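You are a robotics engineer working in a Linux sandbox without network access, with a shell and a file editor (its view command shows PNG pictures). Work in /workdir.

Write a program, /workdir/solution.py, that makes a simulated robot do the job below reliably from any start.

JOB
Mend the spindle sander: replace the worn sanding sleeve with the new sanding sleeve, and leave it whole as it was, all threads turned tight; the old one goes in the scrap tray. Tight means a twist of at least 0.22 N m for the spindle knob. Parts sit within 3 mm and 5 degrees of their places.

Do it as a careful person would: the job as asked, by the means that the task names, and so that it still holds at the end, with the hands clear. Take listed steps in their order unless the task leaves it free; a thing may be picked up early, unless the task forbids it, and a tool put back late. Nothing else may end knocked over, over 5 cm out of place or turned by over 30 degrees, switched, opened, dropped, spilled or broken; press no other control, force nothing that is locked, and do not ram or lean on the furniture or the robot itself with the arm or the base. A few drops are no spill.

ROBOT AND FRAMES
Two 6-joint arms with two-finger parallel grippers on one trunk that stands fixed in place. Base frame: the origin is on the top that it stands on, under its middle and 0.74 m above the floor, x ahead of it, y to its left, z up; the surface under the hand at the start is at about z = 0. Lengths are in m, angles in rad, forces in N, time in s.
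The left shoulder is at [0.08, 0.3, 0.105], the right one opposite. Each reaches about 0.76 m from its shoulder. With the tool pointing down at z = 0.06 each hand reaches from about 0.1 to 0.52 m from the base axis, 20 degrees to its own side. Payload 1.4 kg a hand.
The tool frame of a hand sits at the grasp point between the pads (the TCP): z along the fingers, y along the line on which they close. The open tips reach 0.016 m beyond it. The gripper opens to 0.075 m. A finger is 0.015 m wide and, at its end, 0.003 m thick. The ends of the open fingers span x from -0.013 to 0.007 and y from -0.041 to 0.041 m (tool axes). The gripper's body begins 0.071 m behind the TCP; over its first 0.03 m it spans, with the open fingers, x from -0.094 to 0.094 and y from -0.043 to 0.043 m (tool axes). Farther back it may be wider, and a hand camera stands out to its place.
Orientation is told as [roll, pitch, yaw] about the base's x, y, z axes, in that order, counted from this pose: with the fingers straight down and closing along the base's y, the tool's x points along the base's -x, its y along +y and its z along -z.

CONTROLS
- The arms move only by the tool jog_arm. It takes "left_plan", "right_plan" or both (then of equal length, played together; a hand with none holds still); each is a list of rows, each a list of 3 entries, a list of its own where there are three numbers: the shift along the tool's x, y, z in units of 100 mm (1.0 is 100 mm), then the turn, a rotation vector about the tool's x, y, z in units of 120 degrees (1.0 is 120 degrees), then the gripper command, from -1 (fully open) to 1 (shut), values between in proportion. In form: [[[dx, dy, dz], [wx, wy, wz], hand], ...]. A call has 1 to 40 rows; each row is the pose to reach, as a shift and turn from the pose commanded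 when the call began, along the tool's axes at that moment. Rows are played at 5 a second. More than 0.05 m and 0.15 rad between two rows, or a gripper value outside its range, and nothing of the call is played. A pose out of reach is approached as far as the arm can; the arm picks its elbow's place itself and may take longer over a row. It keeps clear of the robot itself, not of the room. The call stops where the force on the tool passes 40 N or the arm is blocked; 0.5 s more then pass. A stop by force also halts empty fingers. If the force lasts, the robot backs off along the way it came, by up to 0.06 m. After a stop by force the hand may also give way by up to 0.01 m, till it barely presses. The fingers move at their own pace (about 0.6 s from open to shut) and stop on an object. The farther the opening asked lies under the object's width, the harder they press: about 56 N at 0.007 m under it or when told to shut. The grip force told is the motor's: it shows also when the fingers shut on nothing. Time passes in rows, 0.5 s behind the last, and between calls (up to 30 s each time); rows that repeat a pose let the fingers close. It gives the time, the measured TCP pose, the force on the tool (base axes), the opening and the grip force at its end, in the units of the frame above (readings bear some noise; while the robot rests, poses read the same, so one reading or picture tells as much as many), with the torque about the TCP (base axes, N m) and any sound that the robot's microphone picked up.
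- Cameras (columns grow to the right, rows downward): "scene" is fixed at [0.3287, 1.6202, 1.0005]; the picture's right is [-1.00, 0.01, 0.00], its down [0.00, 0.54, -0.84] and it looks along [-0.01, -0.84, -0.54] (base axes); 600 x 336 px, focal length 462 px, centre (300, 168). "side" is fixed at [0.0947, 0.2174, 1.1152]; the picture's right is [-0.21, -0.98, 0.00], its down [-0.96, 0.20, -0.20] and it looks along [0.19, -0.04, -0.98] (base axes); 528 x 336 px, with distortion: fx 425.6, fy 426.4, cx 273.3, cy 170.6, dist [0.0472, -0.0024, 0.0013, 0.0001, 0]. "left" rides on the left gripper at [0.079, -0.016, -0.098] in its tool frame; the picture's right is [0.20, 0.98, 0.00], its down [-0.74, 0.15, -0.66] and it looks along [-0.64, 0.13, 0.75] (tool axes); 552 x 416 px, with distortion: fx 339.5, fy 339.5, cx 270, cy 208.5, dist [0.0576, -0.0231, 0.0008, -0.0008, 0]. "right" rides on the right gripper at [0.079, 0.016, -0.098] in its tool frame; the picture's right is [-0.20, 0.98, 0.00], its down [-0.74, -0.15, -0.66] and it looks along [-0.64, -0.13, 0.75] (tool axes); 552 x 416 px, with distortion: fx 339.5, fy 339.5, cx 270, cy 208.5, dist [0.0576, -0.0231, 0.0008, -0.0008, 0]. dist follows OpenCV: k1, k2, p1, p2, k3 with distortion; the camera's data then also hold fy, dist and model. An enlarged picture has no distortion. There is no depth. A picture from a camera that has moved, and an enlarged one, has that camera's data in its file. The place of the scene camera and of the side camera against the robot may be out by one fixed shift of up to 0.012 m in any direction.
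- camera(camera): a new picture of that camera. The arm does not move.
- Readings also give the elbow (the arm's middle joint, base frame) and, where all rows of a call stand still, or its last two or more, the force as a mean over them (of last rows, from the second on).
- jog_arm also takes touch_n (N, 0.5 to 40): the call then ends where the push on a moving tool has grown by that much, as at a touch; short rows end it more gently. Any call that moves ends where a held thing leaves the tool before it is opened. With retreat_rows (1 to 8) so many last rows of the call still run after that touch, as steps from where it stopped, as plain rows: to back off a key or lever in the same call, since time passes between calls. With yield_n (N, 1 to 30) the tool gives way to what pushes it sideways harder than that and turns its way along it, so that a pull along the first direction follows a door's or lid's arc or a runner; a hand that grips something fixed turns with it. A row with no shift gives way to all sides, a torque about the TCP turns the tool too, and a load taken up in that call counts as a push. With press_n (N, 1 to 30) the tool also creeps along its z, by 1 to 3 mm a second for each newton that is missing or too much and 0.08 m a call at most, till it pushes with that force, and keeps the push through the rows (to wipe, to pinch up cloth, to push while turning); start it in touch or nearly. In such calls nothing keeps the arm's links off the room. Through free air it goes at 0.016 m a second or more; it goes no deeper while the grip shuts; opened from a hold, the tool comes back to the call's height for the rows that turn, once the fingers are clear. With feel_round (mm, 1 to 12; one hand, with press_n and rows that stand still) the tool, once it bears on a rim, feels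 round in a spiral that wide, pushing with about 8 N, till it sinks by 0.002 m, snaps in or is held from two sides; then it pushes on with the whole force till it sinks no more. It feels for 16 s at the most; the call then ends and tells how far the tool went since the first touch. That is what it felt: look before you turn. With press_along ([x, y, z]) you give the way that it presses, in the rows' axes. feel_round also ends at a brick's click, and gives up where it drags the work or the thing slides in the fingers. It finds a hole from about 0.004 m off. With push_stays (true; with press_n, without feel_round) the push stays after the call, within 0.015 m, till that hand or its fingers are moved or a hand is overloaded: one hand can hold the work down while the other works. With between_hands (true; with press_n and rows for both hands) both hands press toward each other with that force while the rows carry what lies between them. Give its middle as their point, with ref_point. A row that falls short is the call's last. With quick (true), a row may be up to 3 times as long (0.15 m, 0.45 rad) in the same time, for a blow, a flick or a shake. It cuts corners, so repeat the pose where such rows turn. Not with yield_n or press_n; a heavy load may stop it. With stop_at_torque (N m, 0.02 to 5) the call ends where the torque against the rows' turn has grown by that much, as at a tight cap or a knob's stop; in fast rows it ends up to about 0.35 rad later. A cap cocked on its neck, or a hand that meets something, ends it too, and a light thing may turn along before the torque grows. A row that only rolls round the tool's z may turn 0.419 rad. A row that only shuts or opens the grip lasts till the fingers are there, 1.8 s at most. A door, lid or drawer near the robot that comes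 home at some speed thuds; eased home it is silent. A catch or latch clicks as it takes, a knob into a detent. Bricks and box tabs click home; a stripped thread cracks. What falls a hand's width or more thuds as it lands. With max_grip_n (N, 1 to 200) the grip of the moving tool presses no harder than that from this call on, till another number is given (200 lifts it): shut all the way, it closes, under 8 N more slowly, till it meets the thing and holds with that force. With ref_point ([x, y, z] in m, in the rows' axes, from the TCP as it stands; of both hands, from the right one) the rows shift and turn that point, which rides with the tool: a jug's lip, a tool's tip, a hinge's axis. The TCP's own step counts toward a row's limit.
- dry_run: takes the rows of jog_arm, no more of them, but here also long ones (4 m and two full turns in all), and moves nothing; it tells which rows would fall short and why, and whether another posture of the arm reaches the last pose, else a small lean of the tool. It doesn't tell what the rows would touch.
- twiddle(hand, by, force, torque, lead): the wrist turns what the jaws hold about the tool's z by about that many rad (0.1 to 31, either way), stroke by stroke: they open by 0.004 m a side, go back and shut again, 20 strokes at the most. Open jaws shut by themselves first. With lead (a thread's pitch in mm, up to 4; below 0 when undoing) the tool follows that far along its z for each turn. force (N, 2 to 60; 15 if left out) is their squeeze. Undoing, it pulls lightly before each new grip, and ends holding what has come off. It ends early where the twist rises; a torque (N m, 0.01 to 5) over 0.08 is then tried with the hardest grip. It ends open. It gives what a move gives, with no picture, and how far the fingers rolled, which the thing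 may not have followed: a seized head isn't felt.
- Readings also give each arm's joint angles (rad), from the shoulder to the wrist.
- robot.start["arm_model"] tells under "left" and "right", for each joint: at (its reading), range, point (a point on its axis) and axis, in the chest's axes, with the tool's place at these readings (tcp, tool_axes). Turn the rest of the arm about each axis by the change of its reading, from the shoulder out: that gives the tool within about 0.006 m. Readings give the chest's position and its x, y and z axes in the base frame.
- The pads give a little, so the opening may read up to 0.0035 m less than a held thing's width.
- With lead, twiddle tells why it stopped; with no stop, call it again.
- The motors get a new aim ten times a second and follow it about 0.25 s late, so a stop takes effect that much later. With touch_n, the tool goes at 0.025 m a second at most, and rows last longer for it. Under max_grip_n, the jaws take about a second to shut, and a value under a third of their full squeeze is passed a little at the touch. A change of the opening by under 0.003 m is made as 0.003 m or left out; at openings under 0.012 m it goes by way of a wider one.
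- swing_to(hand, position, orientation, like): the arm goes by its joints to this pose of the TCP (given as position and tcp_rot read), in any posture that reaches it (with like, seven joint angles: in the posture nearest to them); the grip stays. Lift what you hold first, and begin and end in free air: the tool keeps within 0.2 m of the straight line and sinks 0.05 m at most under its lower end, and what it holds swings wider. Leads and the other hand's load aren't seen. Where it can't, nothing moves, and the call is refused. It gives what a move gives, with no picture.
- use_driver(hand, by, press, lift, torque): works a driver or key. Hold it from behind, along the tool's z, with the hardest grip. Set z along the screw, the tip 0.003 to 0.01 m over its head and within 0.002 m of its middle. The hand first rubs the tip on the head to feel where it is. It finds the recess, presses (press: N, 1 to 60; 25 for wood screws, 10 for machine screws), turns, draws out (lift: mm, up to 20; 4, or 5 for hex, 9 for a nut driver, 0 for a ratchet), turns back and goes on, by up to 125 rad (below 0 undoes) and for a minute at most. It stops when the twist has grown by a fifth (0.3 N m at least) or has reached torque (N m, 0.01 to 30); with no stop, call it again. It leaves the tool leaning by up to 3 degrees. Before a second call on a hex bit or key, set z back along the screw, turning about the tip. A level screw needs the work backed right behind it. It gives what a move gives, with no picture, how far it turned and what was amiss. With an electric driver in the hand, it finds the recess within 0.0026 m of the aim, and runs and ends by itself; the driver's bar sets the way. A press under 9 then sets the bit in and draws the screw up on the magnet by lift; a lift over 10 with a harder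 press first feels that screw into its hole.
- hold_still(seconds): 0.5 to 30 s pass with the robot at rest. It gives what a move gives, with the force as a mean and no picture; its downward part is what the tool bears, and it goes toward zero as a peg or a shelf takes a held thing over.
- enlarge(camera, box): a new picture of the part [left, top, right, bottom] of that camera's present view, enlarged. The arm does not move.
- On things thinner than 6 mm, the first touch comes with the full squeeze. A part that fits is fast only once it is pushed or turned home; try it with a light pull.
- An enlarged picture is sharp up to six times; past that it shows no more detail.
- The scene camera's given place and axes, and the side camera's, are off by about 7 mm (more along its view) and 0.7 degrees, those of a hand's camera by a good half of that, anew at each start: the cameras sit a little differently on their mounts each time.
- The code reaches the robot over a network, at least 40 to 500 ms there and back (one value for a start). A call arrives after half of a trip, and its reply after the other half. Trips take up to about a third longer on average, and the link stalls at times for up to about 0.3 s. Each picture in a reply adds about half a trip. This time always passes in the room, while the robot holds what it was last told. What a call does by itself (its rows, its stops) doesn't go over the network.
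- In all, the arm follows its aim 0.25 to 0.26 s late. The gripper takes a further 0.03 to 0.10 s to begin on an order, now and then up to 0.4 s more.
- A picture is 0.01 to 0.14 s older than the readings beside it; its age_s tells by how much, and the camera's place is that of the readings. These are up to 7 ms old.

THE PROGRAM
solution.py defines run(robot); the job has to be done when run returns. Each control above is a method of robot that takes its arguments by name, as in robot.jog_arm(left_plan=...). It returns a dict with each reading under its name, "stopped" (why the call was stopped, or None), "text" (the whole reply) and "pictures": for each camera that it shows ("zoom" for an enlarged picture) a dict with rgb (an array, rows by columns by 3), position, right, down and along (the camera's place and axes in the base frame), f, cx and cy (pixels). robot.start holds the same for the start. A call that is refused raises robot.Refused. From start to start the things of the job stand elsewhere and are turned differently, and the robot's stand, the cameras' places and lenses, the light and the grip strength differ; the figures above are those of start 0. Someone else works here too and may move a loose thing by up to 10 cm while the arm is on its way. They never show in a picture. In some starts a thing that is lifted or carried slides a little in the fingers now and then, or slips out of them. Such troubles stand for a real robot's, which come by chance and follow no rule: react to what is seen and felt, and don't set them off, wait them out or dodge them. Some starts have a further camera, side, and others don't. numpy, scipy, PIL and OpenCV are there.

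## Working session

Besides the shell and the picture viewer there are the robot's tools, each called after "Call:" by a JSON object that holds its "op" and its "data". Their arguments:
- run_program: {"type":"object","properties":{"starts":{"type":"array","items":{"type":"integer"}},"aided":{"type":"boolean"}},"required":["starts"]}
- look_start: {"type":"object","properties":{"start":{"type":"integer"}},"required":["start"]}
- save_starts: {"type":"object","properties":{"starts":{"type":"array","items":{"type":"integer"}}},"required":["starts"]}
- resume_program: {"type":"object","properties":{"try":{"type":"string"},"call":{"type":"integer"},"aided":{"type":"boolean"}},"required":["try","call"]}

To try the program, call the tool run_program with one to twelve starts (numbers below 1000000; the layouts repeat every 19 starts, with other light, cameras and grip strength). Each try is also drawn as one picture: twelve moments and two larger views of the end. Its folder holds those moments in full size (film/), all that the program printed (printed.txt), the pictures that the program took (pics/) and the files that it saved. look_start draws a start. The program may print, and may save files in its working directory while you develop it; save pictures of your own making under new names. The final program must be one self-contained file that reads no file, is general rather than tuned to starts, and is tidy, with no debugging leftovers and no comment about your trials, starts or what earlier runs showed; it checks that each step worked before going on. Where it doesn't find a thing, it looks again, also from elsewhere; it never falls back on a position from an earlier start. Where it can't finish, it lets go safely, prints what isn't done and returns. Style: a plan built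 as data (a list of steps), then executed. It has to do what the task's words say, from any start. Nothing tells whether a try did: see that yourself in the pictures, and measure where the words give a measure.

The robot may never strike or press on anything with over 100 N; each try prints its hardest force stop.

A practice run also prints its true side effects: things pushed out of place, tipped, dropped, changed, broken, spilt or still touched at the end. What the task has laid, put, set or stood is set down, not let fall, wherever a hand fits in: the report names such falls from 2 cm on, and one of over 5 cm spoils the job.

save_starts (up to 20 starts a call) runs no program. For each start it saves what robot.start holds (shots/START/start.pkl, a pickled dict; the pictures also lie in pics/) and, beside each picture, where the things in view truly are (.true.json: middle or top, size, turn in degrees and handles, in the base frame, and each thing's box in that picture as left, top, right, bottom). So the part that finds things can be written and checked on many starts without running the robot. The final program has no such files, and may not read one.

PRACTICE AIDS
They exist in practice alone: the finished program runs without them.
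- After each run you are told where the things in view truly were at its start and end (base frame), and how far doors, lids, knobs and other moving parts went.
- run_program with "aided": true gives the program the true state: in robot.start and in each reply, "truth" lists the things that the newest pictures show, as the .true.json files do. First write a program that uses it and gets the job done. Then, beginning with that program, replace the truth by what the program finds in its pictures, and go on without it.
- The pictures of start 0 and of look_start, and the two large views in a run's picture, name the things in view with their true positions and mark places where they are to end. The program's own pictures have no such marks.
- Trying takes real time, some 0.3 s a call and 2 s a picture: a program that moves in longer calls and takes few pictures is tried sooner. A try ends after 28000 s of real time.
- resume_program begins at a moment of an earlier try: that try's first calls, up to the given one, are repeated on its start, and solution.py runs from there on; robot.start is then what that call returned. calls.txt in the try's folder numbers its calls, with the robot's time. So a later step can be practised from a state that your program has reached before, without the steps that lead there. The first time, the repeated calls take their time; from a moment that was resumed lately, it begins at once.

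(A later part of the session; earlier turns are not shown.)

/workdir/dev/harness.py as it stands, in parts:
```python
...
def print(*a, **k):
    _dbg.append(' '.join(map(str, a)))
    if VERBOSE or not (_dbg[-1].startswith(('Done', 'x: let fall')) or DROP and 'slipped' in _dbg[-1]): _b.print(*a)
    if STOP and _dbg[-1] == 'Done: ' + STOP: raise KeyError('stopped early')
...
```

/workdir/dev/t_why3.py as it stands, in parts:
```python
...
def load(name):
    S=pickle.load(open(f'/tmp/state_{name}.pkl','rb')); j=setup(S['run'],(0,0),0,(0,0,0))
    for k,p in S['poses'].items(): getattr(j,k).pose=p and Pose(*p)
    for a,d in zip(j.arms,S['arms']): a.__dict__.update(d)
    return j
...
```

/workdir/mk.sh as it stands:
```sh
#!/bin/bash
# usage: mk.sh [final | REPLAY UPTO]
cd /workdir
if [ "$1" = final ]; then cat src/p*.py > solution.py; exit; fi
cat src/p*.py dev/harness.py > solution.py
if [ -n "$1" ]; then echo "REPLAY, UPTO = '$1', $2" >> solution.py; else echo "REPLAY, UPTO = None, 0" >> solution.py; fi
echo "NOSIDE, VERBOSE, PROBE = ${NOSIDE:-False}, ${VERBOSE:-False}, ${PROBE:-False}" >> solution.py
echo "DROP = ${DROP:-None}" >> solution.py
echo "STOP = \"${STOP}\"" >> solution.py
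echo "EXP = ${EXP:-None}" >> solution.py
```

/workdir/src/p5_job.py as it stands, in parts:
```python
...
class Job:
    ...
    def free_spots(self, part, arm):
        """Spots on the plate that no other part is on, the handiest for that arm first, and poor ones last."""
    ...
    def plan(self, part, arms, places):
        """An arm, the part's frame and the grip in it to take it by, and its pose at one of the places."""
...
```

Call:
{"op": "run_program", "data": {"starts": [101,102,104,105,106,108], "aided": true}}

```text
start 101: the program ran to its end; ended at 1705 s after 798 calls; force stops 0; side effects: none; picture: runs/049_start101/film.png
truly, at the start (base frame, m): new sanding sleeve middle [0.283, -0.355, 0.025], turned -75.0 degrees; spindle washer middle [0.27, -0.135, 0.061], turned -90.0 degrees; spindle knob middle [0.27, -0.135, 0.077], turned -90.0 degrees; worn sanding sleeve middle [0.27, -0.135, 0.033], turned -90.0 degrees; scrap tray top [0.214, 0.207, 0.004], turned -77.0 degrees; wide sanding sleeve middle [0.36, -0.475, 0.025], turned -90.0 degrees; scrap tray middle [0.214, 0.207, 0.02], turned -77.0 degrees; spindle sander leaflet middle [0.687, -0.256, 0.133], turned -89.0 degrees; maple shelf bracket middle [0.698, 0.283, 0.01], turned -82.0 degrees; cherry shelf bracket middle [0.694, -0.565, 0.01], turned -104.0 degrees
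truly, at the end (base frame, m): new sanding sleeve middle [0.27, -0.135, 0.033], turned -31.0 degrees; spindle washer middle [0.271, -0.134, 0.06], turned -100.0 degrees; spindle knob middle [0.27, -0.135, 0.076], turned -73.0 degrees; worn sanding sleeve middle [0.213, 0.21, 0.029], turned 49.0 degrees; wide sanding sleeve middle [0.36, -0.475, 0.025], turned -90.0 degrees; scrap tray middle [0.214, 0.207, 0.02], turned -77.0 degrees
drops ['kno<', 'new>', 'wor<', 'kno>']
put the knob back: the knob is not where it should be
put the knob back: the knob is not where it should be
The knob bears 0.67 N m.
calls 799 pictures 126 cpu 420

start 102: the program ran to its end; ended at 560 s after 371 calls; force stops 0; side effects: none; picture: runs/049_start102/film.png
truly, at the start (base frame, m): new sanding sleeve middle [0.25, -0.136, 0.025], turned -152.0 degrees; spindle washer middle [0.27, 0.165, 0.061], turned -90.0 degrees; spindle knob middle [0.27, 0.165, 0.077], turned -90.0 degrees; worn sanding sleeve middle [0.27, 0.165, 0.033], turned -90.0 degrees; scrap tray top [0.39, 0.397, 0.004], turned -115.0 degrees; scrap tray middle [0.39, 0.397, 0.02], turned -115.0 degrees; wide sanding sleeve middle [0.36, -0.175, 0.025], turned -90.0 degrees; spindle sander leaflet middle [0.664, 0.174, 0.133], turned -97.0 degrees; cherry shelf bracket middle [0.694, -0.265, 0.01], turned -104.0 degrees; maple shelf bracket middle [0.698, 0.583, 0.01], turned -82.0 degrees
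truly, at the end (base frame, m): new sanding sleeve middle [0.27, 0.166, 0.033], turned 157.0 degrees; spindle washer middle [0.27, 0.165, 0.061], turned -97.0 degrees; spindle knob middle [0.301, 0.321, 0.014], turned -39.0 degrees; worn sanding sleeve middle [0.385, 0.396, 0.029], turned -45.0 degrees; scrap tray top [0.39, 0.398, 0.004], turned -116.0 degrees; scrap tray middle [0.39, 0.398, 0.02], turned -116.0 degrees; wide sanding sleeve middle [0.36, -0.175, 0.025], turned -90.0 degrees; pull backplate middle [0.309, -0.75, 0.026], turned -90.0 degrees; hardware board middle [0.335, -0.75, 0.014], turned -90.0 degrees
drops ['kno<', 'new>', 'kno>']
      SOUND 256 heard: thud
put the knob back: no arm can bring the knob to its place
put the knob back: no arm can bring the knob to its place
put the knob back: no arm can bring the knob to its place
put the knob back: no arm can bring the knob to its place
Not done: put the knob back; tighten the knob; take the hands away
calls 372 pictures 65 cpu 60

start 104: the program ran to its end; ended at 1097 s after 576 calls; force stops 0; side effects: none; picture: runs/049_start104/film.png
truly, at the start (base frame, m): new sanding sleeve middle [0.251, -0.268, 0.025], turned 44.0 degrees; spindle washer middle [0.27, -0.035, 0.061], turned -90.0 degrees; spindle knob middle [0.27, -0.035, 0.077], turned -90.0 degrees; worn sanding sleeve middle [0.27, -0.035, 0.033], turned -90.0 degrees; scrap tray top [0.3, 0.275, 0.004], turned -124.0 degrees; wide sanding sleeve middle [0.36, -0.375, 0.025], turned -90.0 degrees; scrap tray middle [0.3, 0.275, 0.02], turned -124.0 degrees; maple shelf bracket middle [0.698, 0.383, 0.01], turned -82.0 degrees; cherry shelf bracket middle [0.694, -0.465, 0.01], turned -104.0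 degrees; spindle sander leaflet middle [0.663, 0.059, 0.133], turned -99.0 degrees
truly, at the end (base frame, m): new sanding sleeve middle [0.27, -0.035, 0.033], turned 105.0 degrees; spindle washer middle [0.271, -0.035, 0.06], turned -116.0 degrees; spindle knob middle [0.27, -0.035, 0.076], turned 95.0 degrees; worn sanding sleeve middle [0.297, 0.276, 0.029], turned -38.0 degrees; scrap tray top [0.3, 0.275, 0.004], turned -124.0 degrees; wide sanding sleeve middle [0.36, -0.375, 0.025], turned -90.0 degrees; scrap tray middle [0.3, 0.275, 0.02], turned -124.0 degrees
drops ['kno<', 'new>', 'kno>']
put the washer back: the washer is not where it should be
The knob bears 0.80 N m.
calls 577 pictures 87 cpu 126

start 105: the program ran to its end; ended at 1091 s after 624 calls; force stops 0; side effects: none; picture: runs/049_start105/film.png
truly, at the start (base frame, m): new sanding sleeve middle [0.385, -0.227, 0.025], turned -79.0 degrees; spindle washer middle [0.27, -0.035, 0.061], turned -90.0 degrees; spindle knob middle [0.27, -0.035, 0.077], turned -90.0 degrees; worn sanding sleeve middle [0.27, -0.035, 0.033], turned -90.0 degrees; scrap tray top [0.457, 0.194, 0.004], turned -52.0 degrees; wide sanding sleeve middle [0.36, -0.375, 0.025], turned -90.0 degrees; scrap tray middle [0.457, 0.194, 0.02], turned -52.0 degrees; maple shelf bracket middle [0.698, 0.383, 0.01], turned -82.0 degrees; cherry shelf bracket middle [0.694, -0.465, 0.01], turned -104.0 degrees; spindle sander leaflet middle [0.691, -0.019, 0.133], turned -93.0 degrees
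truly, at the end (base frame, m): new sanding sleeve middle [0.269, -0.035, 0.033], turned -81.0 degrees; spindle washer middle [0.271, -0.035, 0.06], turned -134.0 degrees; spindle knob middle [0.27, -0.035, 0.076], turned 77.0 degrees; worn sanding sleeve middle [0.454, 0.192, 0.029], turned -21.0 degrees; scrap tray top [0.457, 0.194, 0.004], turned -52.0 degrees; wide sanding sleeve middle [0.36, -0.375, 0.025], turned -90.0 degrees; scrap tray middle [0.457, 0.194, 0.02], turned -52.0 degrees
drops ['kno<', 'new>', 'wor<', 'kno>']
put the new sleeve on the drum: the new sleeve is not where it should be
The knob bears 0.67 N m.
calls 625 pictures 94 cpu 73

start 106: the program ran to its end; ended at 958 s after 443 calls; force stops 0; side effects: none; picture: runs/049_start106/film.png
truly, at the start (base frame, m): new sanding sleeve middle [0.178, -0.059, 0.025], turned 95.0 degrees; spindle washer middle [0.27, 0.165, 0.061], turned -90.0 degrees; spindle knob middle [0.27, 0.165, 0.077], turned -90.0 degrees; worn sanding sleeve middle [0.27, 0.165, 0.033], turned -90.0 degrees; scrap tray top [0.421, 0.449, 0.004], turned -82.0 degrees; wide sanding sleeve middle [0.36, -0.175, 0.025], turned -90.0 degrees; scrap tray middle [0.421, 0.449, 0.02], turned -82.0 degrees; spindle sander leaflet middle [0.638, 0.266, 0.133], turned -91.0 degrees; cherry shelf bracket middle [0.694, -0.265, 0.01], turned -104.0 degrees; maple shelf bracket middle [0.698, 0.583, 0.01], turned -82.0 degrees
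truly, at the end (base frame, m): sanding drum middle [0.27, 0.166, 0.033], turned -89.0 degrees; new sanding sleeve middle [0.178, -0.059, 0.025], turned 95.0 degrees; spindle washer middle [0.237, 0.066, 0.016], turned -110.0 degrees; spindle knob middle [0.133, 0.182, 0.014], turned 117.0 degrees; worn sanding sleeve middle [0.29, 0.175, 0.071], turned -81.0 degrees; scrap tray top [0.421, 0.449, 0.004], turned -82.0 degrees; scrap tray middle [0.421, 0.449, 0.02], turned -82.0 degrees; wide sanding sleeve middle [0.36, -0.175, 0.025], turned -90.0 degrees; pull backplate middle [0.309, -0.75, 0.026], turned -90.0 degrees; spindle sander leaflet middle [0.638, 0.266, 0.133], turned -91.0 degrees; hardware board middle [0.335, -0.75, 0.014], turned -90.0 degrees
drops ['kno<', 'new>', 'wor<', 'kno>']
put the worn sleeve in the scrap tray: the worn sleeve is nowhere to be seen
put the worn sleeve in the scrap tray: the worn sleeve is nowhere to be seen
put the worn sleeve in the scrap tray: no arm can bring the worn sleeve to its place
Not done: put the worn sleeve in the scrap tray; put the new sleeve on the drum; put the washer back; put the knob back; tighten the knob; take the hands away
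calls 444 pictures 109 cpu 362

start 108: the program ran to its end; ended at 1545 s after 574 calls; force stops 0; side effects: none; picture: runs/049_start108/film.png
truly, at the start (base frame, m): new sanding sleeve middle [0.437, -0.152, 0.025], turned -47.0 degrees; spindle washer middle [0.27, -0.035, 0.061], turned -90.0 degrees; spindle knob middle [0.27, -0.035, 0.077], turned -90.0 degrees; worn sanding sleeve middle [0.27, -0.035, 0.033], turned -90.0 degrees; scrap tray top [0.262, 0.253, 0.004], turned -120.0 degrees; wide sanding sleeve middle [0.36, -0.375, 0.025], turned -90.0 degrees; scrap tray middle [0.262, 0.253, 0.02], turned -120.0 degrees; maple shelf bracket middle [0.698, 0.383, 0.01], turned -82.0 degrees; cherry shelf bracket middle [0.694, -0.465, 0.01], turned -104.0 degrees; spindle sander leaflet middle [0.677, 0.072, 0.133], turned -89.0 degrees
truly, at the end (base frame, m): new sanding sleeve middle [0.269, -0.035, 0.033], turned 12.0 degrees; spindle washer middle [0.27, -0.036, 0.061], turned -101.0 degrees; spindle knob middle [0.574, -0.05, 0.018], turned 139.0 degrees; worn sanding sleeve middle [0.26, 0.253, 0.029], turned -60.0 degrees; scrap tray top [0.262, 0.253, 0.004], turned -120.0 degrees; wide sanding sleeve middle [0.36, -0.375, 0.025], turned -90.0 degrees; scrap tray middle [0.262, 0.253, 0.02], turned -120.0 degrees
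drops ['kno<', 'new>', 'wor<']
lay the knob aside: the knob is nowhere to be seen
put the new sleeve on the drum: the new sleeve is not where it should be
put the knob back: no arm can bring the knob to its place
put the knob back: no arm can bring the knob to its place
put the knob back: no arm can bring the knob to its place
put the knob back: no arm can bring the knob to its place
Not done: put the knob back; tighten the knob; take the hands away
calls 575 pictures 122 cpu 636
```

```bash
cd /workdir/dev; export OPENBLAS_NUM_THREADS=1; sed -n '/DROP/,$p' ../runs/049_start102/debug.txt | grep -v "sight \|lower\|settled\|spindle knob share 0.00" | cut -c1-170 | tail -22; sed -n '/DROP/,$p' ../runs/049_start101/debug.txt | grep "plan knob \|put the knob\|DROP\|hold.*knob" | cut -c1-170; python t_state.py 049_start102 356 | tail -1; python t_why3.py 049_start102_356 | cut -c1-140
```

```text
   [327] closed left on washer 0.0449
   [332] hold [-0.3  0.  15.6] washer share 0.92 n 63 at [271.6 183.5 119.9] tilt 0.2 err [-0.   0.2  0. ] yaw -97.0 truetilt 0 z [0.12, 0.124]
   [348] spindle washer share 0.79 n 67 at [270.4 182.4  59. ] tilt 0.0 err [-0.3  0.1  0.1] yaw -97.0 truetilt 0 z [0.059, 0.063]
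Done: put the washer back
   [348] plan knob: none
   [349] plan knob: none
   [349] plan knob: none
put the knob back: no arm can bring the knob to its place
   [356] plan knob: none
   [357] plan knob: none
   [357] plan knob: none
put the knob back: no arm can bring the knob to its place
   [363] plan knob: none
   [364] plan knob: none
   [364] plan knob: none
put the knob back: no arm can bring the knob to its place
   [370] plan knob: none
   [371] plan knob: none
   [371] plan knob: none
put the knob back: no arm can bring the knob to its place
Not done: put the knob back; tighten the knob; take the hands away
calls 372 pictures 65 cpu 60
      DROP kno< 9
   [173] plan knob right grip [ 0.  0. 22.] tilt 32 from [ 290.5 -189.2   15.4] roll 0.81 to [233.7 -35.8  14. ] roll 0.02
      DROP kno> 5
      DROP wor< 5
      DROP new> 1
   [490] plan knob right grip [ 5.   0.  26.4] tilt 46 from [ 523.  -111.2    6.2] roll -0.56 to [ 309.6 -232.2   14. ] roll -1.86
put the knob back: the knob is not where it should be
   [510] plan knob right grip [-5.   0.  16.6] tilt 134 from [ 480.5 -105.6   16.6] roll -0.55 to [ 309.6 -245.5   29.7] roll 1.25
   [528] hold [14.3 -0.3 -6.6] knob share 0.65 n 24 at [ 313.  -243.9  102.7] tilt 88.9 err [-0.5 -1.7  0. ] yaw -1.0 truetilt 91 z [0.075, 0.132]
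   [560] plan knob right grip [ 7.   0.  21.5] tilt 90 from [ 309.4 -245.7   29.7] roll -1.95 to [240.3 -24.3  29.7] roll 0.02
   [577] hold [-21.    0.4   6.4] knob share 0.74 n 30 at [237.8 -25.9 100.3] tilt 89.6 err [-0.4 -1.5  1.4] yaw 147.0 truetilt 89 z [0.07, 0.127]
   [599] plan knob right grip [ 5.   0.  26.4] tilt 46 from [239.3 -25.4  31.3] roll 0.04 to [ 309.6 -232.2   14. ] roll -1.86
   [617] hold [-12.4   0.5  25.6] knob share 0.85 n 29 at [ 312.6 -226.    91.1] tilt 13.8 err [-0.   2.9 -0. ] yaw -47.0 truetilt 1 z [0.09, 0.118]
   [638] plan knob right grip [ 0.  0. 22.] tilt 0 from [ 309.  -235.5   14.1] roll -0.30 to [ 271.6 -134.    70. ] roll 0.60
   [656] hold [ 0.6 -0.  21.9] knob share 0.73 n 26 at [ 268.5 -137.4  117.9] tilt 0.8 err [-0.1 -1.1 -0.8] yaw 26.0 truetilt 1 z [0.118, 0.146]
put the knob back: the knob is not where it should be
Done: put the knob back
{'sander': (array([0.2707, 0.1822, 0.    ]), np.float64(1.0)), 'tray': (array([0.3832, 0.4159, 0.0039]), np.float64(66.0)), 'new': (array([0.2708, 0.1825, 0.0078]), np.float64(-30.0)), 'worn': (array([0.3806, 0.416 , 0.0038]), np.float64(31.0)), 'washer': (array([0.2705, 0.1823, 0.0587]), np.float64(-30.0)), 'knob': (array([ 0.2986,  0.3393, -0.0008]), np.float64(7.0))}
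== 049_start102_356 [array([0.0459, 0.3159, 0.    ]), array([ 0.0661, -0.2867,  0.    ])]
  left
     [0.022 0.    0.   ] ({'clash': 3, 'roll': 1}, '27.8 at [ -4. -31.  15.] h 0.040')
     [0.022 0.2   0.   ] ({'clash': 3, 'roll': 1}, '27.5 at [ -0. -31.  15.] h 0.040')
     [0.022 0.4   0.   ] ({'clash': 3, 'roll': 1}, '21.4 at [ 7. 33.  6.] h 0.040')
     [ 0.022 -0.3    0.   ] ({'clash': 3, 'roll': 1}, '25.1 at [ -8. -32.  10.] h 0.040')
     [0.022 0.55  0.   ] ({'clash': 3, 'roll': 1}, '22.0 at [ 7. 33.  6.] h 0.040')
     [0.022 0.8   0.007] ({'clash': 3, 'roll': 1}, '18.0 at [ 7. 33.  6.] h 0.040')
     [ 0.022 -0.8    0.007] ({'clash': 3, 'roll': 1}, '26.9 at [-94. -48. -57.] h 0.079')
     [0.022 0.7   0.007] ({'clash': 3, 'roll': 1}, '17.4 at [ 7. 33.  6.] h 0.040')
     [ 0.022 -0.7    0.007] ({'clash': 3, 'roll': 1}, '22.0 at [-4. 31. 15.] h 0.040')
  right
     [0.022 0.    0.   ] ({'clash': 3, 'roll': 1}, '27.8 at [ -4. -31.  15.] h 0.040')
     [0.022 0.2   0.   ] ({'clash': 3, 'roll': 1}, '27.5 at [ -0. -31.  15.] h 0.040')
     [0.022 0.4   0.   ] ({'clash': 3, 'roll': 1}, '27.8 at [  3. -31.  15.] h 0.040')
     [ 0.022 -0.3    0.   ] ({'clash': 3, 'roll': 1}, '25.1 at [ -8. -32.  10.] h 0.040')
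     [0.022 0.55  0.   ] ({'clash': 3, 'roll': 1}, '29.7 at [  7. -25.  15.] h 0.040')
     [0.022 0.8   0.007] ({'clash': 3, 'roll': 1}, '24.3 at [ 7. 25. 15.] h 0.040')
     [ 0.022 -0.8    0.007] ({'clash': 3, 'roll': 1}, '21.6 at [ -4. -22.  15.] h 0.040')
     [0.022 0.7   0.007] ({'clash': 3, 'roll': 1}, '24.4 at [ 7. 25. 15.] h 0.040')
     [ 0.022 -0.7    0.007] ({'clash': 3, 'roll': 1}, '21.9 at [ -4. -22.  15.] h 0.040')
```

```bash
cd /workdir/dev; export OPENBLAS_NUM_THREADS=1; export PATCH="GAP=0.012"; python t_knob.py knob "[43,50,53,56,59,65,71,95,105,141,143,178,190,215]" v > a.txt & python t_knob.py new "[43,59,63,71,79]" v; wait; cat a.txt; python - <<'E'
import t_why3 as W, D
from t_why3 import *
j=load('049_start102_356')
for g in (0.026,0.016,0.012,0.008):
    Job.plan.__globals__['GAP']=g
    print(g,bool(j.plan(j.knob,j.arms,j.free_spots(j.knob,j.worker))))
E
```

```text
43 near 1 r 45 az 71 reach 0.33 |>|>|
59 near 1 r 48 az -96 reach 0.35 |>|>|
63 near 1 r 50 az -36 reach 0.23 |>|>|
71 near 1 r 52 az -42 reach 0.30 |>|>|
79 near 1 r 47 az 174 reach 0.38 |>|>|
43 near 1 r 45 az 71 reach 0.33 |>|>|
50 far -1 r 95 az 26 reach 0.17 |>|>|
53 near 0 r 44 az 27 reach 0.30 |>|>|
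56 far -1 r 137 az 134 reach 0.44 |>|>|
59 near -2 r 62 az 66 reach 0.32 |>|>|
65 near 0 r 45 az -45 reach 0.31 |>|>|
71 near -2 r 52 az -42 reach 0.30 |>|>|
95 near -2 r 61 az -178 reach 0.31 |>|>|
105 near -1 r 47 az -49 reach 0.31 |>|>|
141 near -1 r 44 az -166 reach 0.38 |>|>|
143 near -2 r 57 az 120 reach 0.37 |>|>|
178 far -2 r 140 az -131 reach 0.36 |>|>|
190 far -2 r 120 az -117 reach 0.32 |>|>|
215 near -2 r 75 az 89 reach 0.28 |>|>|
0.026 False
0.016 False
0.012 False
0.008 FalseTraceback (most recent call last):
  File "/workdir/dev/t_knob.py", line 38, in <module>
    print({k:f'{C[k]}/{N[k]}' for k in sorted(N)},sum(C.values()),'/',sum(N.values()),'picks',round(picks/sum(C.values()),2),f'{time.time()-t0:.0f}s')
                                                                                                    ~~~~~^~~~~~~~~~~~~~~~
ZeroDivisionError: division by zero
Traceback (most recent call last):
  File "/workdir/dev/t_knob.py", line 38, in <module>
    print({k:f'{C[k]}/{N[k]}' for k in sorted(N)},sum(C.values()),'/',sum(N.values()),'picks',round(picks/sum(C.values()),2),f'{time.time()-t0:.0f}s')
                                                                                                    ~~~~~^~~~~~~~~~~~~~~~
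ZeroDivisionError: division by zero
```

```bash
cd /workdir; cat src/p2_vision.py; ./mk.sh final; python -m pyflakes solution.py 2>&1 | head; awk 'length>120' solution.py; wc -l solution.py; grep -n "#" solution.py | grep -v -- "-----" | cut -c1-170
```

```text
# ------------------------------------------------------------------------------ pictures

# How an edge shows: weights of red, green and blue (inside less outside), and of any change.
RED = np.array([1, -1, 0, 0.0])
YELLOW = np.array([0.5, 0.5, -1, 0])
GREY = np.array([-1, 0, 1, 0.0])
GREEN = np.array([-1, 0.5, 0, 0])
LIGHT = np.array([1, 1, 1, 0]) / 3
ANY = np.array([0, 0, 0, 0.58])

Edges = namedtuple("Edges", "points along outward look")
Fit = namedtuple("Fit", "pose count share")


def joined(groups):
    return Edges(*map(np.concatenate, zip(*groups)))


def chosen(edges, which):
    return Edges(*(column[which] for column in edges))


def thinned(edges, count):
    return chosen(edges, slice(None, None, len(edges.points) // count + 1))


def best_fit(fits):
    return max(fits, key=lambda fit: fit.share, default=Fit(None, 0, 0))


def contrast(change, look):
    return dot(change, look[..., :3]) + look[..., 3] * norm(change, axis=-1)


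def mean_seen(table):
    """The mean of each row's known values; a row with few of them counts for less."""
    return np.nansum(table, 1) / np.maximum(np.isfinite(table).sum(1), 0.6 * table.shape[1] + 1e-9)


class View:
    """A picture with its camera. Pixels that show nothing of use are NaN."""

    def __init__(self, picture):
        self.image = picture["rgb"].astype(np.float32)
        axes = np.c_[picture["right"], picture["down"], picture["along"]]
        self.pose = Pose(picture["position"], squared_up(axes))
        self.focal = np.array([picture["f"], picture.get("fy", picture["f"])])
        self.centre = np.array([picture["cx"], picture["cy"]]) - 0.5
        self.distortion = np.array(picture.get("dist", np.zeros(5)), float)
        self.size = np.array(self.image.shape[1::-1])
        self.light = np.log(np.median(self.image[::4, ::4, 1]) + 8)
        self.maps = {}

    def seen_from(self, pose):
        view = copy.copy(self)
        view.pose = pose
        return view

    def pixels(self, points):
        d = (points - self.pose.p) @ self.pose.R
        x, y = (np.clip(d[..., i] / np.maximum(d[..., 2], 1e-3), -1.6, 1.6) for i in (0, 1))
        k1, k2, p1, p2, k3 = self.distortion
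        r = np.minimum(x * x + y * y, 1.5)
        u = x * k + 2 * p1 * x * y + p2 * (r + 2 * x * x)
        v = y * k + 2 * p2 * x * y + p1 * (r + 2 * y * y)
        return np.stack([u, v], -1) * self.focal + self.centre

    def colours(self, pixels):
        """Interpolated colours at a table (rows, columns, 2) of pixels."""
        return cv2.remap(self.image, pixels.astype(np.float32), None, cv2.INTER_LINEAR,
                         borderMode=cv2.BORDER_CONSTANT, borderValue=(np.nan,) * 3)

    def tones(self, points):
        """Logarithms of the colours at any number of points, which exposure only shifts."""
        pixels = self.pixels(points).reshape(-1, 2)
        table = np.resize(pixels, (len(pixels) // 1000 + 1, 1000, 2))
        colours = self.colours(table).reshape(-1, 3)[:len(pixels)]
        return np.log(colours + 8).reshape(points.shape)

    def blank(self, points):
        """Hides what lies within the hull of these points."""
        hull = cv2.convexHull(np.round(self.pixels(points)).astype(np.int32))
        cv2.fillConvexPoly(self.image, hull, (np.nan,) * 3)
        cv2.polylines(self.image, [hull], True, (np.nan,) * 3, 5)
        self.maps.clear()

    def eye(self, pose):
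        """Where the camera is in a thing's frame."""
        return pose.inverse().place(self.pose.p)

    def pixel_size(self, point):
        return norm(point - self.pose.p) / self.focal[0]

    def ridges(self, slack):
        """For eight directions, how clearly a sharp edge runs that way within so many pixels, from 0 to 1."""
        if not self.maps:
            dy, dx = np.nan_to_num(np.gradient(cv2.GaussianBlur(self.image, (5, 5), 1.0), axis=(0, 1)))
            slopes = [norm(dy * c - dx * s, axis=2) for c, s, _ in ring(1.0, 16)[:8].astype(np.float32)]
            grain = np.median(slopes[0][slopes[0] > 0])
            self.maps["sharp"] = [np.clip((slope - cv2.GaussianBlur(slope, (0, 0), 2.5)) / grain - 0.3, 0, 1)
                                  * np.clip(2 - 4 * slopes[i - 4] / (slope + 1e-6), 0, 1)
                                  for i, slope in enumerate(slopes)]
        if slack not in self.maps:
            disc = cv2.getStructuringElement(cv2.MORPH_ELLIPSE, (2 * slack + 1,) * 2)
            maps = [cv2.dilate(sharp, disc) + 0 * self.image[..., 0] for sharp in self.maps["sharp"]]
            self.maps[slack] = np.pad(maps, ((0, 0), (1, 1), (1, 1)), constant_values=np.nan)
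        return self.maps[slack]

    def edge_scores(self, edges, pose, shifts, slack=1):
        """How well sharp edges of the picture follow a model's, for each of many shifts of the model."""
        points = pose.place(edges.points) + shifts[:, None]
        at = self.pixels(points)
        along = self.pixels(points + 1e-4 * edges.along @ pose.R.T) - at
        column, row = np.clip(np.rint(at) + 1, 0, self.size + 1).astype(int).T
        return mean_seen(self.ridges(slack)[np.rint(bearing(along.T) * 8 / pi).astype(int) % 8, row, column].T)

    def colour_scores(self, edges, pose, shifts, band):
        """How well the colours on the two sides of an outline suit it, for each of many shifts."""
        inside, outside = (self.tones(pose.place(edges.points + side * edges.outward) + shifts[:, None])
                           for side in (-band, band))
        return mean_seen(np.clip(contrast(inside - outside, edges.look), -0.5, 1))

    def find_edges(self, pose, edges, reach):
        """Looks across each edge: where it is, its normal and whether it was found."""
        at = self.pixels(pose.place(edges.points))
        along = unit(self.pixels(pose.place(edges.points + 1e-4 * edges.along)) - at)
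        normal = along[:, ::-1] * [-1, 1]
        outward = self.pixels(pose.place(edges.points + 1e-4 * edges.outward)) - at
        normal *= np.sign(dot(normal, outward))[:, None]
        offsets = np.arange(-reach - 2, reach + 2.01, 0.5)
        line = at[:, None] + offsets[:, None] * normal[:, None]
        profile = sum(self.colours(line + side * along[:, None]) for side in (-1, 0, 1)) / 3
        step = contrast(profile[:, :-4] - profile[:, 4:], edges.look[:, None])
        offsets, rows = offsets[2:-2], np.arange(len(at))
        visible = np.isfinite(step[:, len(offsets) // 2])
        step = np.nan_to_num(step)
        best = np.argmax((step * np.exp(-0.5 * (offsets / reach) ** 2))[:, 1:-1], 1) + 1
        for _ in range(2):
            best += (step[rows, best + 1] > step[rows, best]) * 1 - (step[rows, best - 1] > step[rows, best])
            best = np.clip(best, 1, len(offsets) - 2)
        before, peak, after = (step[rows, best + i] for i in (-1, 0, 1))
        bend = np.minimum(before - 2 * peak + after, -1e-6)
        offset = offsets[best] + 0.25 * np.clip((before - after) / bend, -1, 1)
        found = visible & (peak > 4) & (peak >= before) & (peak >= after)
        return at + offset[:, None] * normal, normal, found

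    def snap(self, model, pose, spread, reaches, pivot=None):
        """Moves a model, whose edges depend on the eye's place, onto the picture's edges."""
        change = np.zeros(6)
        for reach in reaches:
            now = pose.nudged(change, pivot)
            edges = model(self.eye(now))
            at, normal, found = self.find_edges(now, edges, reach)
            at, normal, points = at[found], normal[found], edges.points[found]

            def misses(x):
                return dot(self.pixels(pose.nudged(x, pivot).place(points)) - at, normal)

            change = robust_fit(misses, change, np.array(spread), reach / 3)
        count, pose = int(np.sum(abs(misses(change)) < reaches[-1] / 3.5)), pose.nudged(change, pivot)
        return Fit(pose, count, self.edge_scores(edges, pose, np.zeros((1, 3)))[0])


# ------------------------------------------------------------------------------ shapes

def ring(radius, count, z=0.0):
    """Points round the z axis; the radius may be a function of the angle."""
    angle = np.arange(count) * 2 * pi / count
    radius = radius(angle) if callable(radius) else radius
    return np.c_[radius * np.cos(angle), radius * np.sin(angle), np.full(count, z)]


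def oblong(half, count):
    """A rectangle with rounded corners."""
    return ring(lambda angle: norm([np.cos(angle) / half[0], np.sin(angle) / half[1]], 20, 0) ** -1, count)


def circle_edges(centre, radius, count, look):
    outward = ring(1.0, count)
    return Edges(centre + radius * outward, np.cross(Z, outward), outward, np.tile(look, (count, 1)))


def line_edges(a, b, outward, count, look):
    a, b = np.array(a), np.array(b)
    points = np.linspace(a, b, count + 2)[1:-1]
    return Edges(points, *(np.tile(v, (count, 1)) for v in (unit(b - a), outward, look)))


class Solid:
    """Upright prisms, each (outline, bottom, top), as edge points between two faces."""

    def __init__(self, *prisms):
        rows = []
        for outline, bottom, top in prisms:
            ahead = unit(np.roll(outline, -1, 0) - outline)
            behind = np.roll(ahead, 1, 0)
            along, up = unit(ahead + behind), np.tile(Z, (len(outline), 1))
            side = np.cross(along, Z)
            rows += [(outline + top * Z, along, side, up), (outline + bottom * Z, along, side, -up)]
            levels = int(np.clip((top - bottom) / np.median(norm(np.diff(outline, axis=0), axis=1)), 1, 12))
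            for z in bottom + (np.arange(levels) + 0.5) / levels * (top - bottom):
                rows.append((outline + z * Z, up, np.cross(ahead, Z), np.cross(behind, Z)))
        self.prisms = prisms
        self.points, self.along, *self.faces = map(np.concatenate, zip(*rows))
        self.outward = unit(sum(self.faces))

    def contains(self, points):
        inside = np.zeros(points.shape[:-1], bool)
        angle = np.arctan2(points[..., 1], points[..., 0])
        for outline, bottom, top in self.prisms:
            radius = np.interp(angle, bearing(outline.T), norm(outline, axis=1), period=2 * pi)
            inside |= (apart(points, 0) < radius) & (bottom < points[..., 2]) & (points[..., 2] < top)
        return inside

    def outline(self, eye, look):
        """The edges that stand against the background."""
        edges = Edges(self.points, self.along, self.outward, np.tile(look, (len(self.points), 1)))
        first, second = (dot(face, eye - self.points) > 0 for face in self.faces)
        edges = chosen(edges, first != second)
        sight = unit(eye - edges.points)
        across = unit(np.cross(edges.along, sight))
        across *= np.sign(dot(across, edges.outward))[:, None]
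        steps = np.linspace(-0.04, 0.04, 41)[:, None, None]
        covered = self.contains(edges.points + 0.0006 * across + steps * sight).any(0)
        return chosen(edges._replace(outward=across), ~covered)


python3.13: No module named pyflakes
1467 solution.py
127:# How an edge shows: weights of red, green and blue (inside less outside), and of any change.
386:    step = 0.004            # of the search grid
387:    enough = 0.5            # the share of its edges that must show
388:    pose = None             # where it was last seen
491:    grips_round = 24        # how many ways round its axis it offers the same grip
492:    reversible = True       # whether its two ends are alike
493:    steepest = pi           # the greatest tilt of the tool with which it is put on the spindle
494:    leeway = 0.0            # how far the fingertips may reach below it when it is set down
495:    upset = False           # whether it may have tipped over
496:    fallen = False          # whether it came to its place by slipping out of the fingers
622:TIPS_CLEAR, LOAD_CLEAR = 0.104, 0.086       # heights for travelling over the spindle
623:CONTACT = 0.0045                            # a hand that stays this far above its aim bears on something
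625:# In the tool frame: the outline of an open finger, the corners of the palm and of the camera, and the body's front.
672:    # The errors are six joint offsets, a shift of the foot and the sag of four joints.
685:        self.hold = self.first_hold = Pose()        # the load's pose in the tool frame, now and as it was taken
693:    # Kinematics
768:    # Sensing
797:    # Moving
906:HANDY = 0.28                # at this distance from its foot an arm can lean its hand most freely
907:GAP = 0.026                 # by which the open fingers are wider than a part
908:SNUG, TIGHT = 0.4, 0.65     # N m; the second is well over what is asked for, as the wrist's friction is in it
909:SPOTS = np.array(list(product((-0.033, 0.033), (-0.1, 0.1), [PLATE_TOP])))      # for parts, on the plate
910:TRIES = np.r_[np.zeros((2, 3)), ring(0.0012, 4), ring(0.0022, 6)]               # to find a hole
924:        self.roll = 0.0             # of the wrist, for taking and laying things
925:        self.poor_places = []       # where a part could not be set down, or not be taken the right way
927:    # What is where
982:    # Looking
1104:    # Handling
1142:                roll = pi / 2       # leaves a half turn for the thread
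1144:                roll = pi * (grip.R[2, 0] < 0)      # its top toward the arm, which can then stand it up
1146:                roll = 0.33         # lets the arm take it from the side and lay it over
1187:        grips, part.grips = part.grips, sorted(part.grips, key=lambda other: other is grip)     # last, should it fail
1241:            self.measure_hold(arm)      # up here no mirror image of it merges with its outline
1312:    # The thread
1395:    # After trouble
1425:ATTEMPTS = (0, 0, -0.8, 0.8, 0, -0.4, 0.4, 0)      # the roll of the wrist in each attempt at a step
```

```bash
cd /workdir; cp solution.py dev/final_050.py; rm -rf dev/src_v7; cp -r src dev/src_v7
```

```text
(no output)
```

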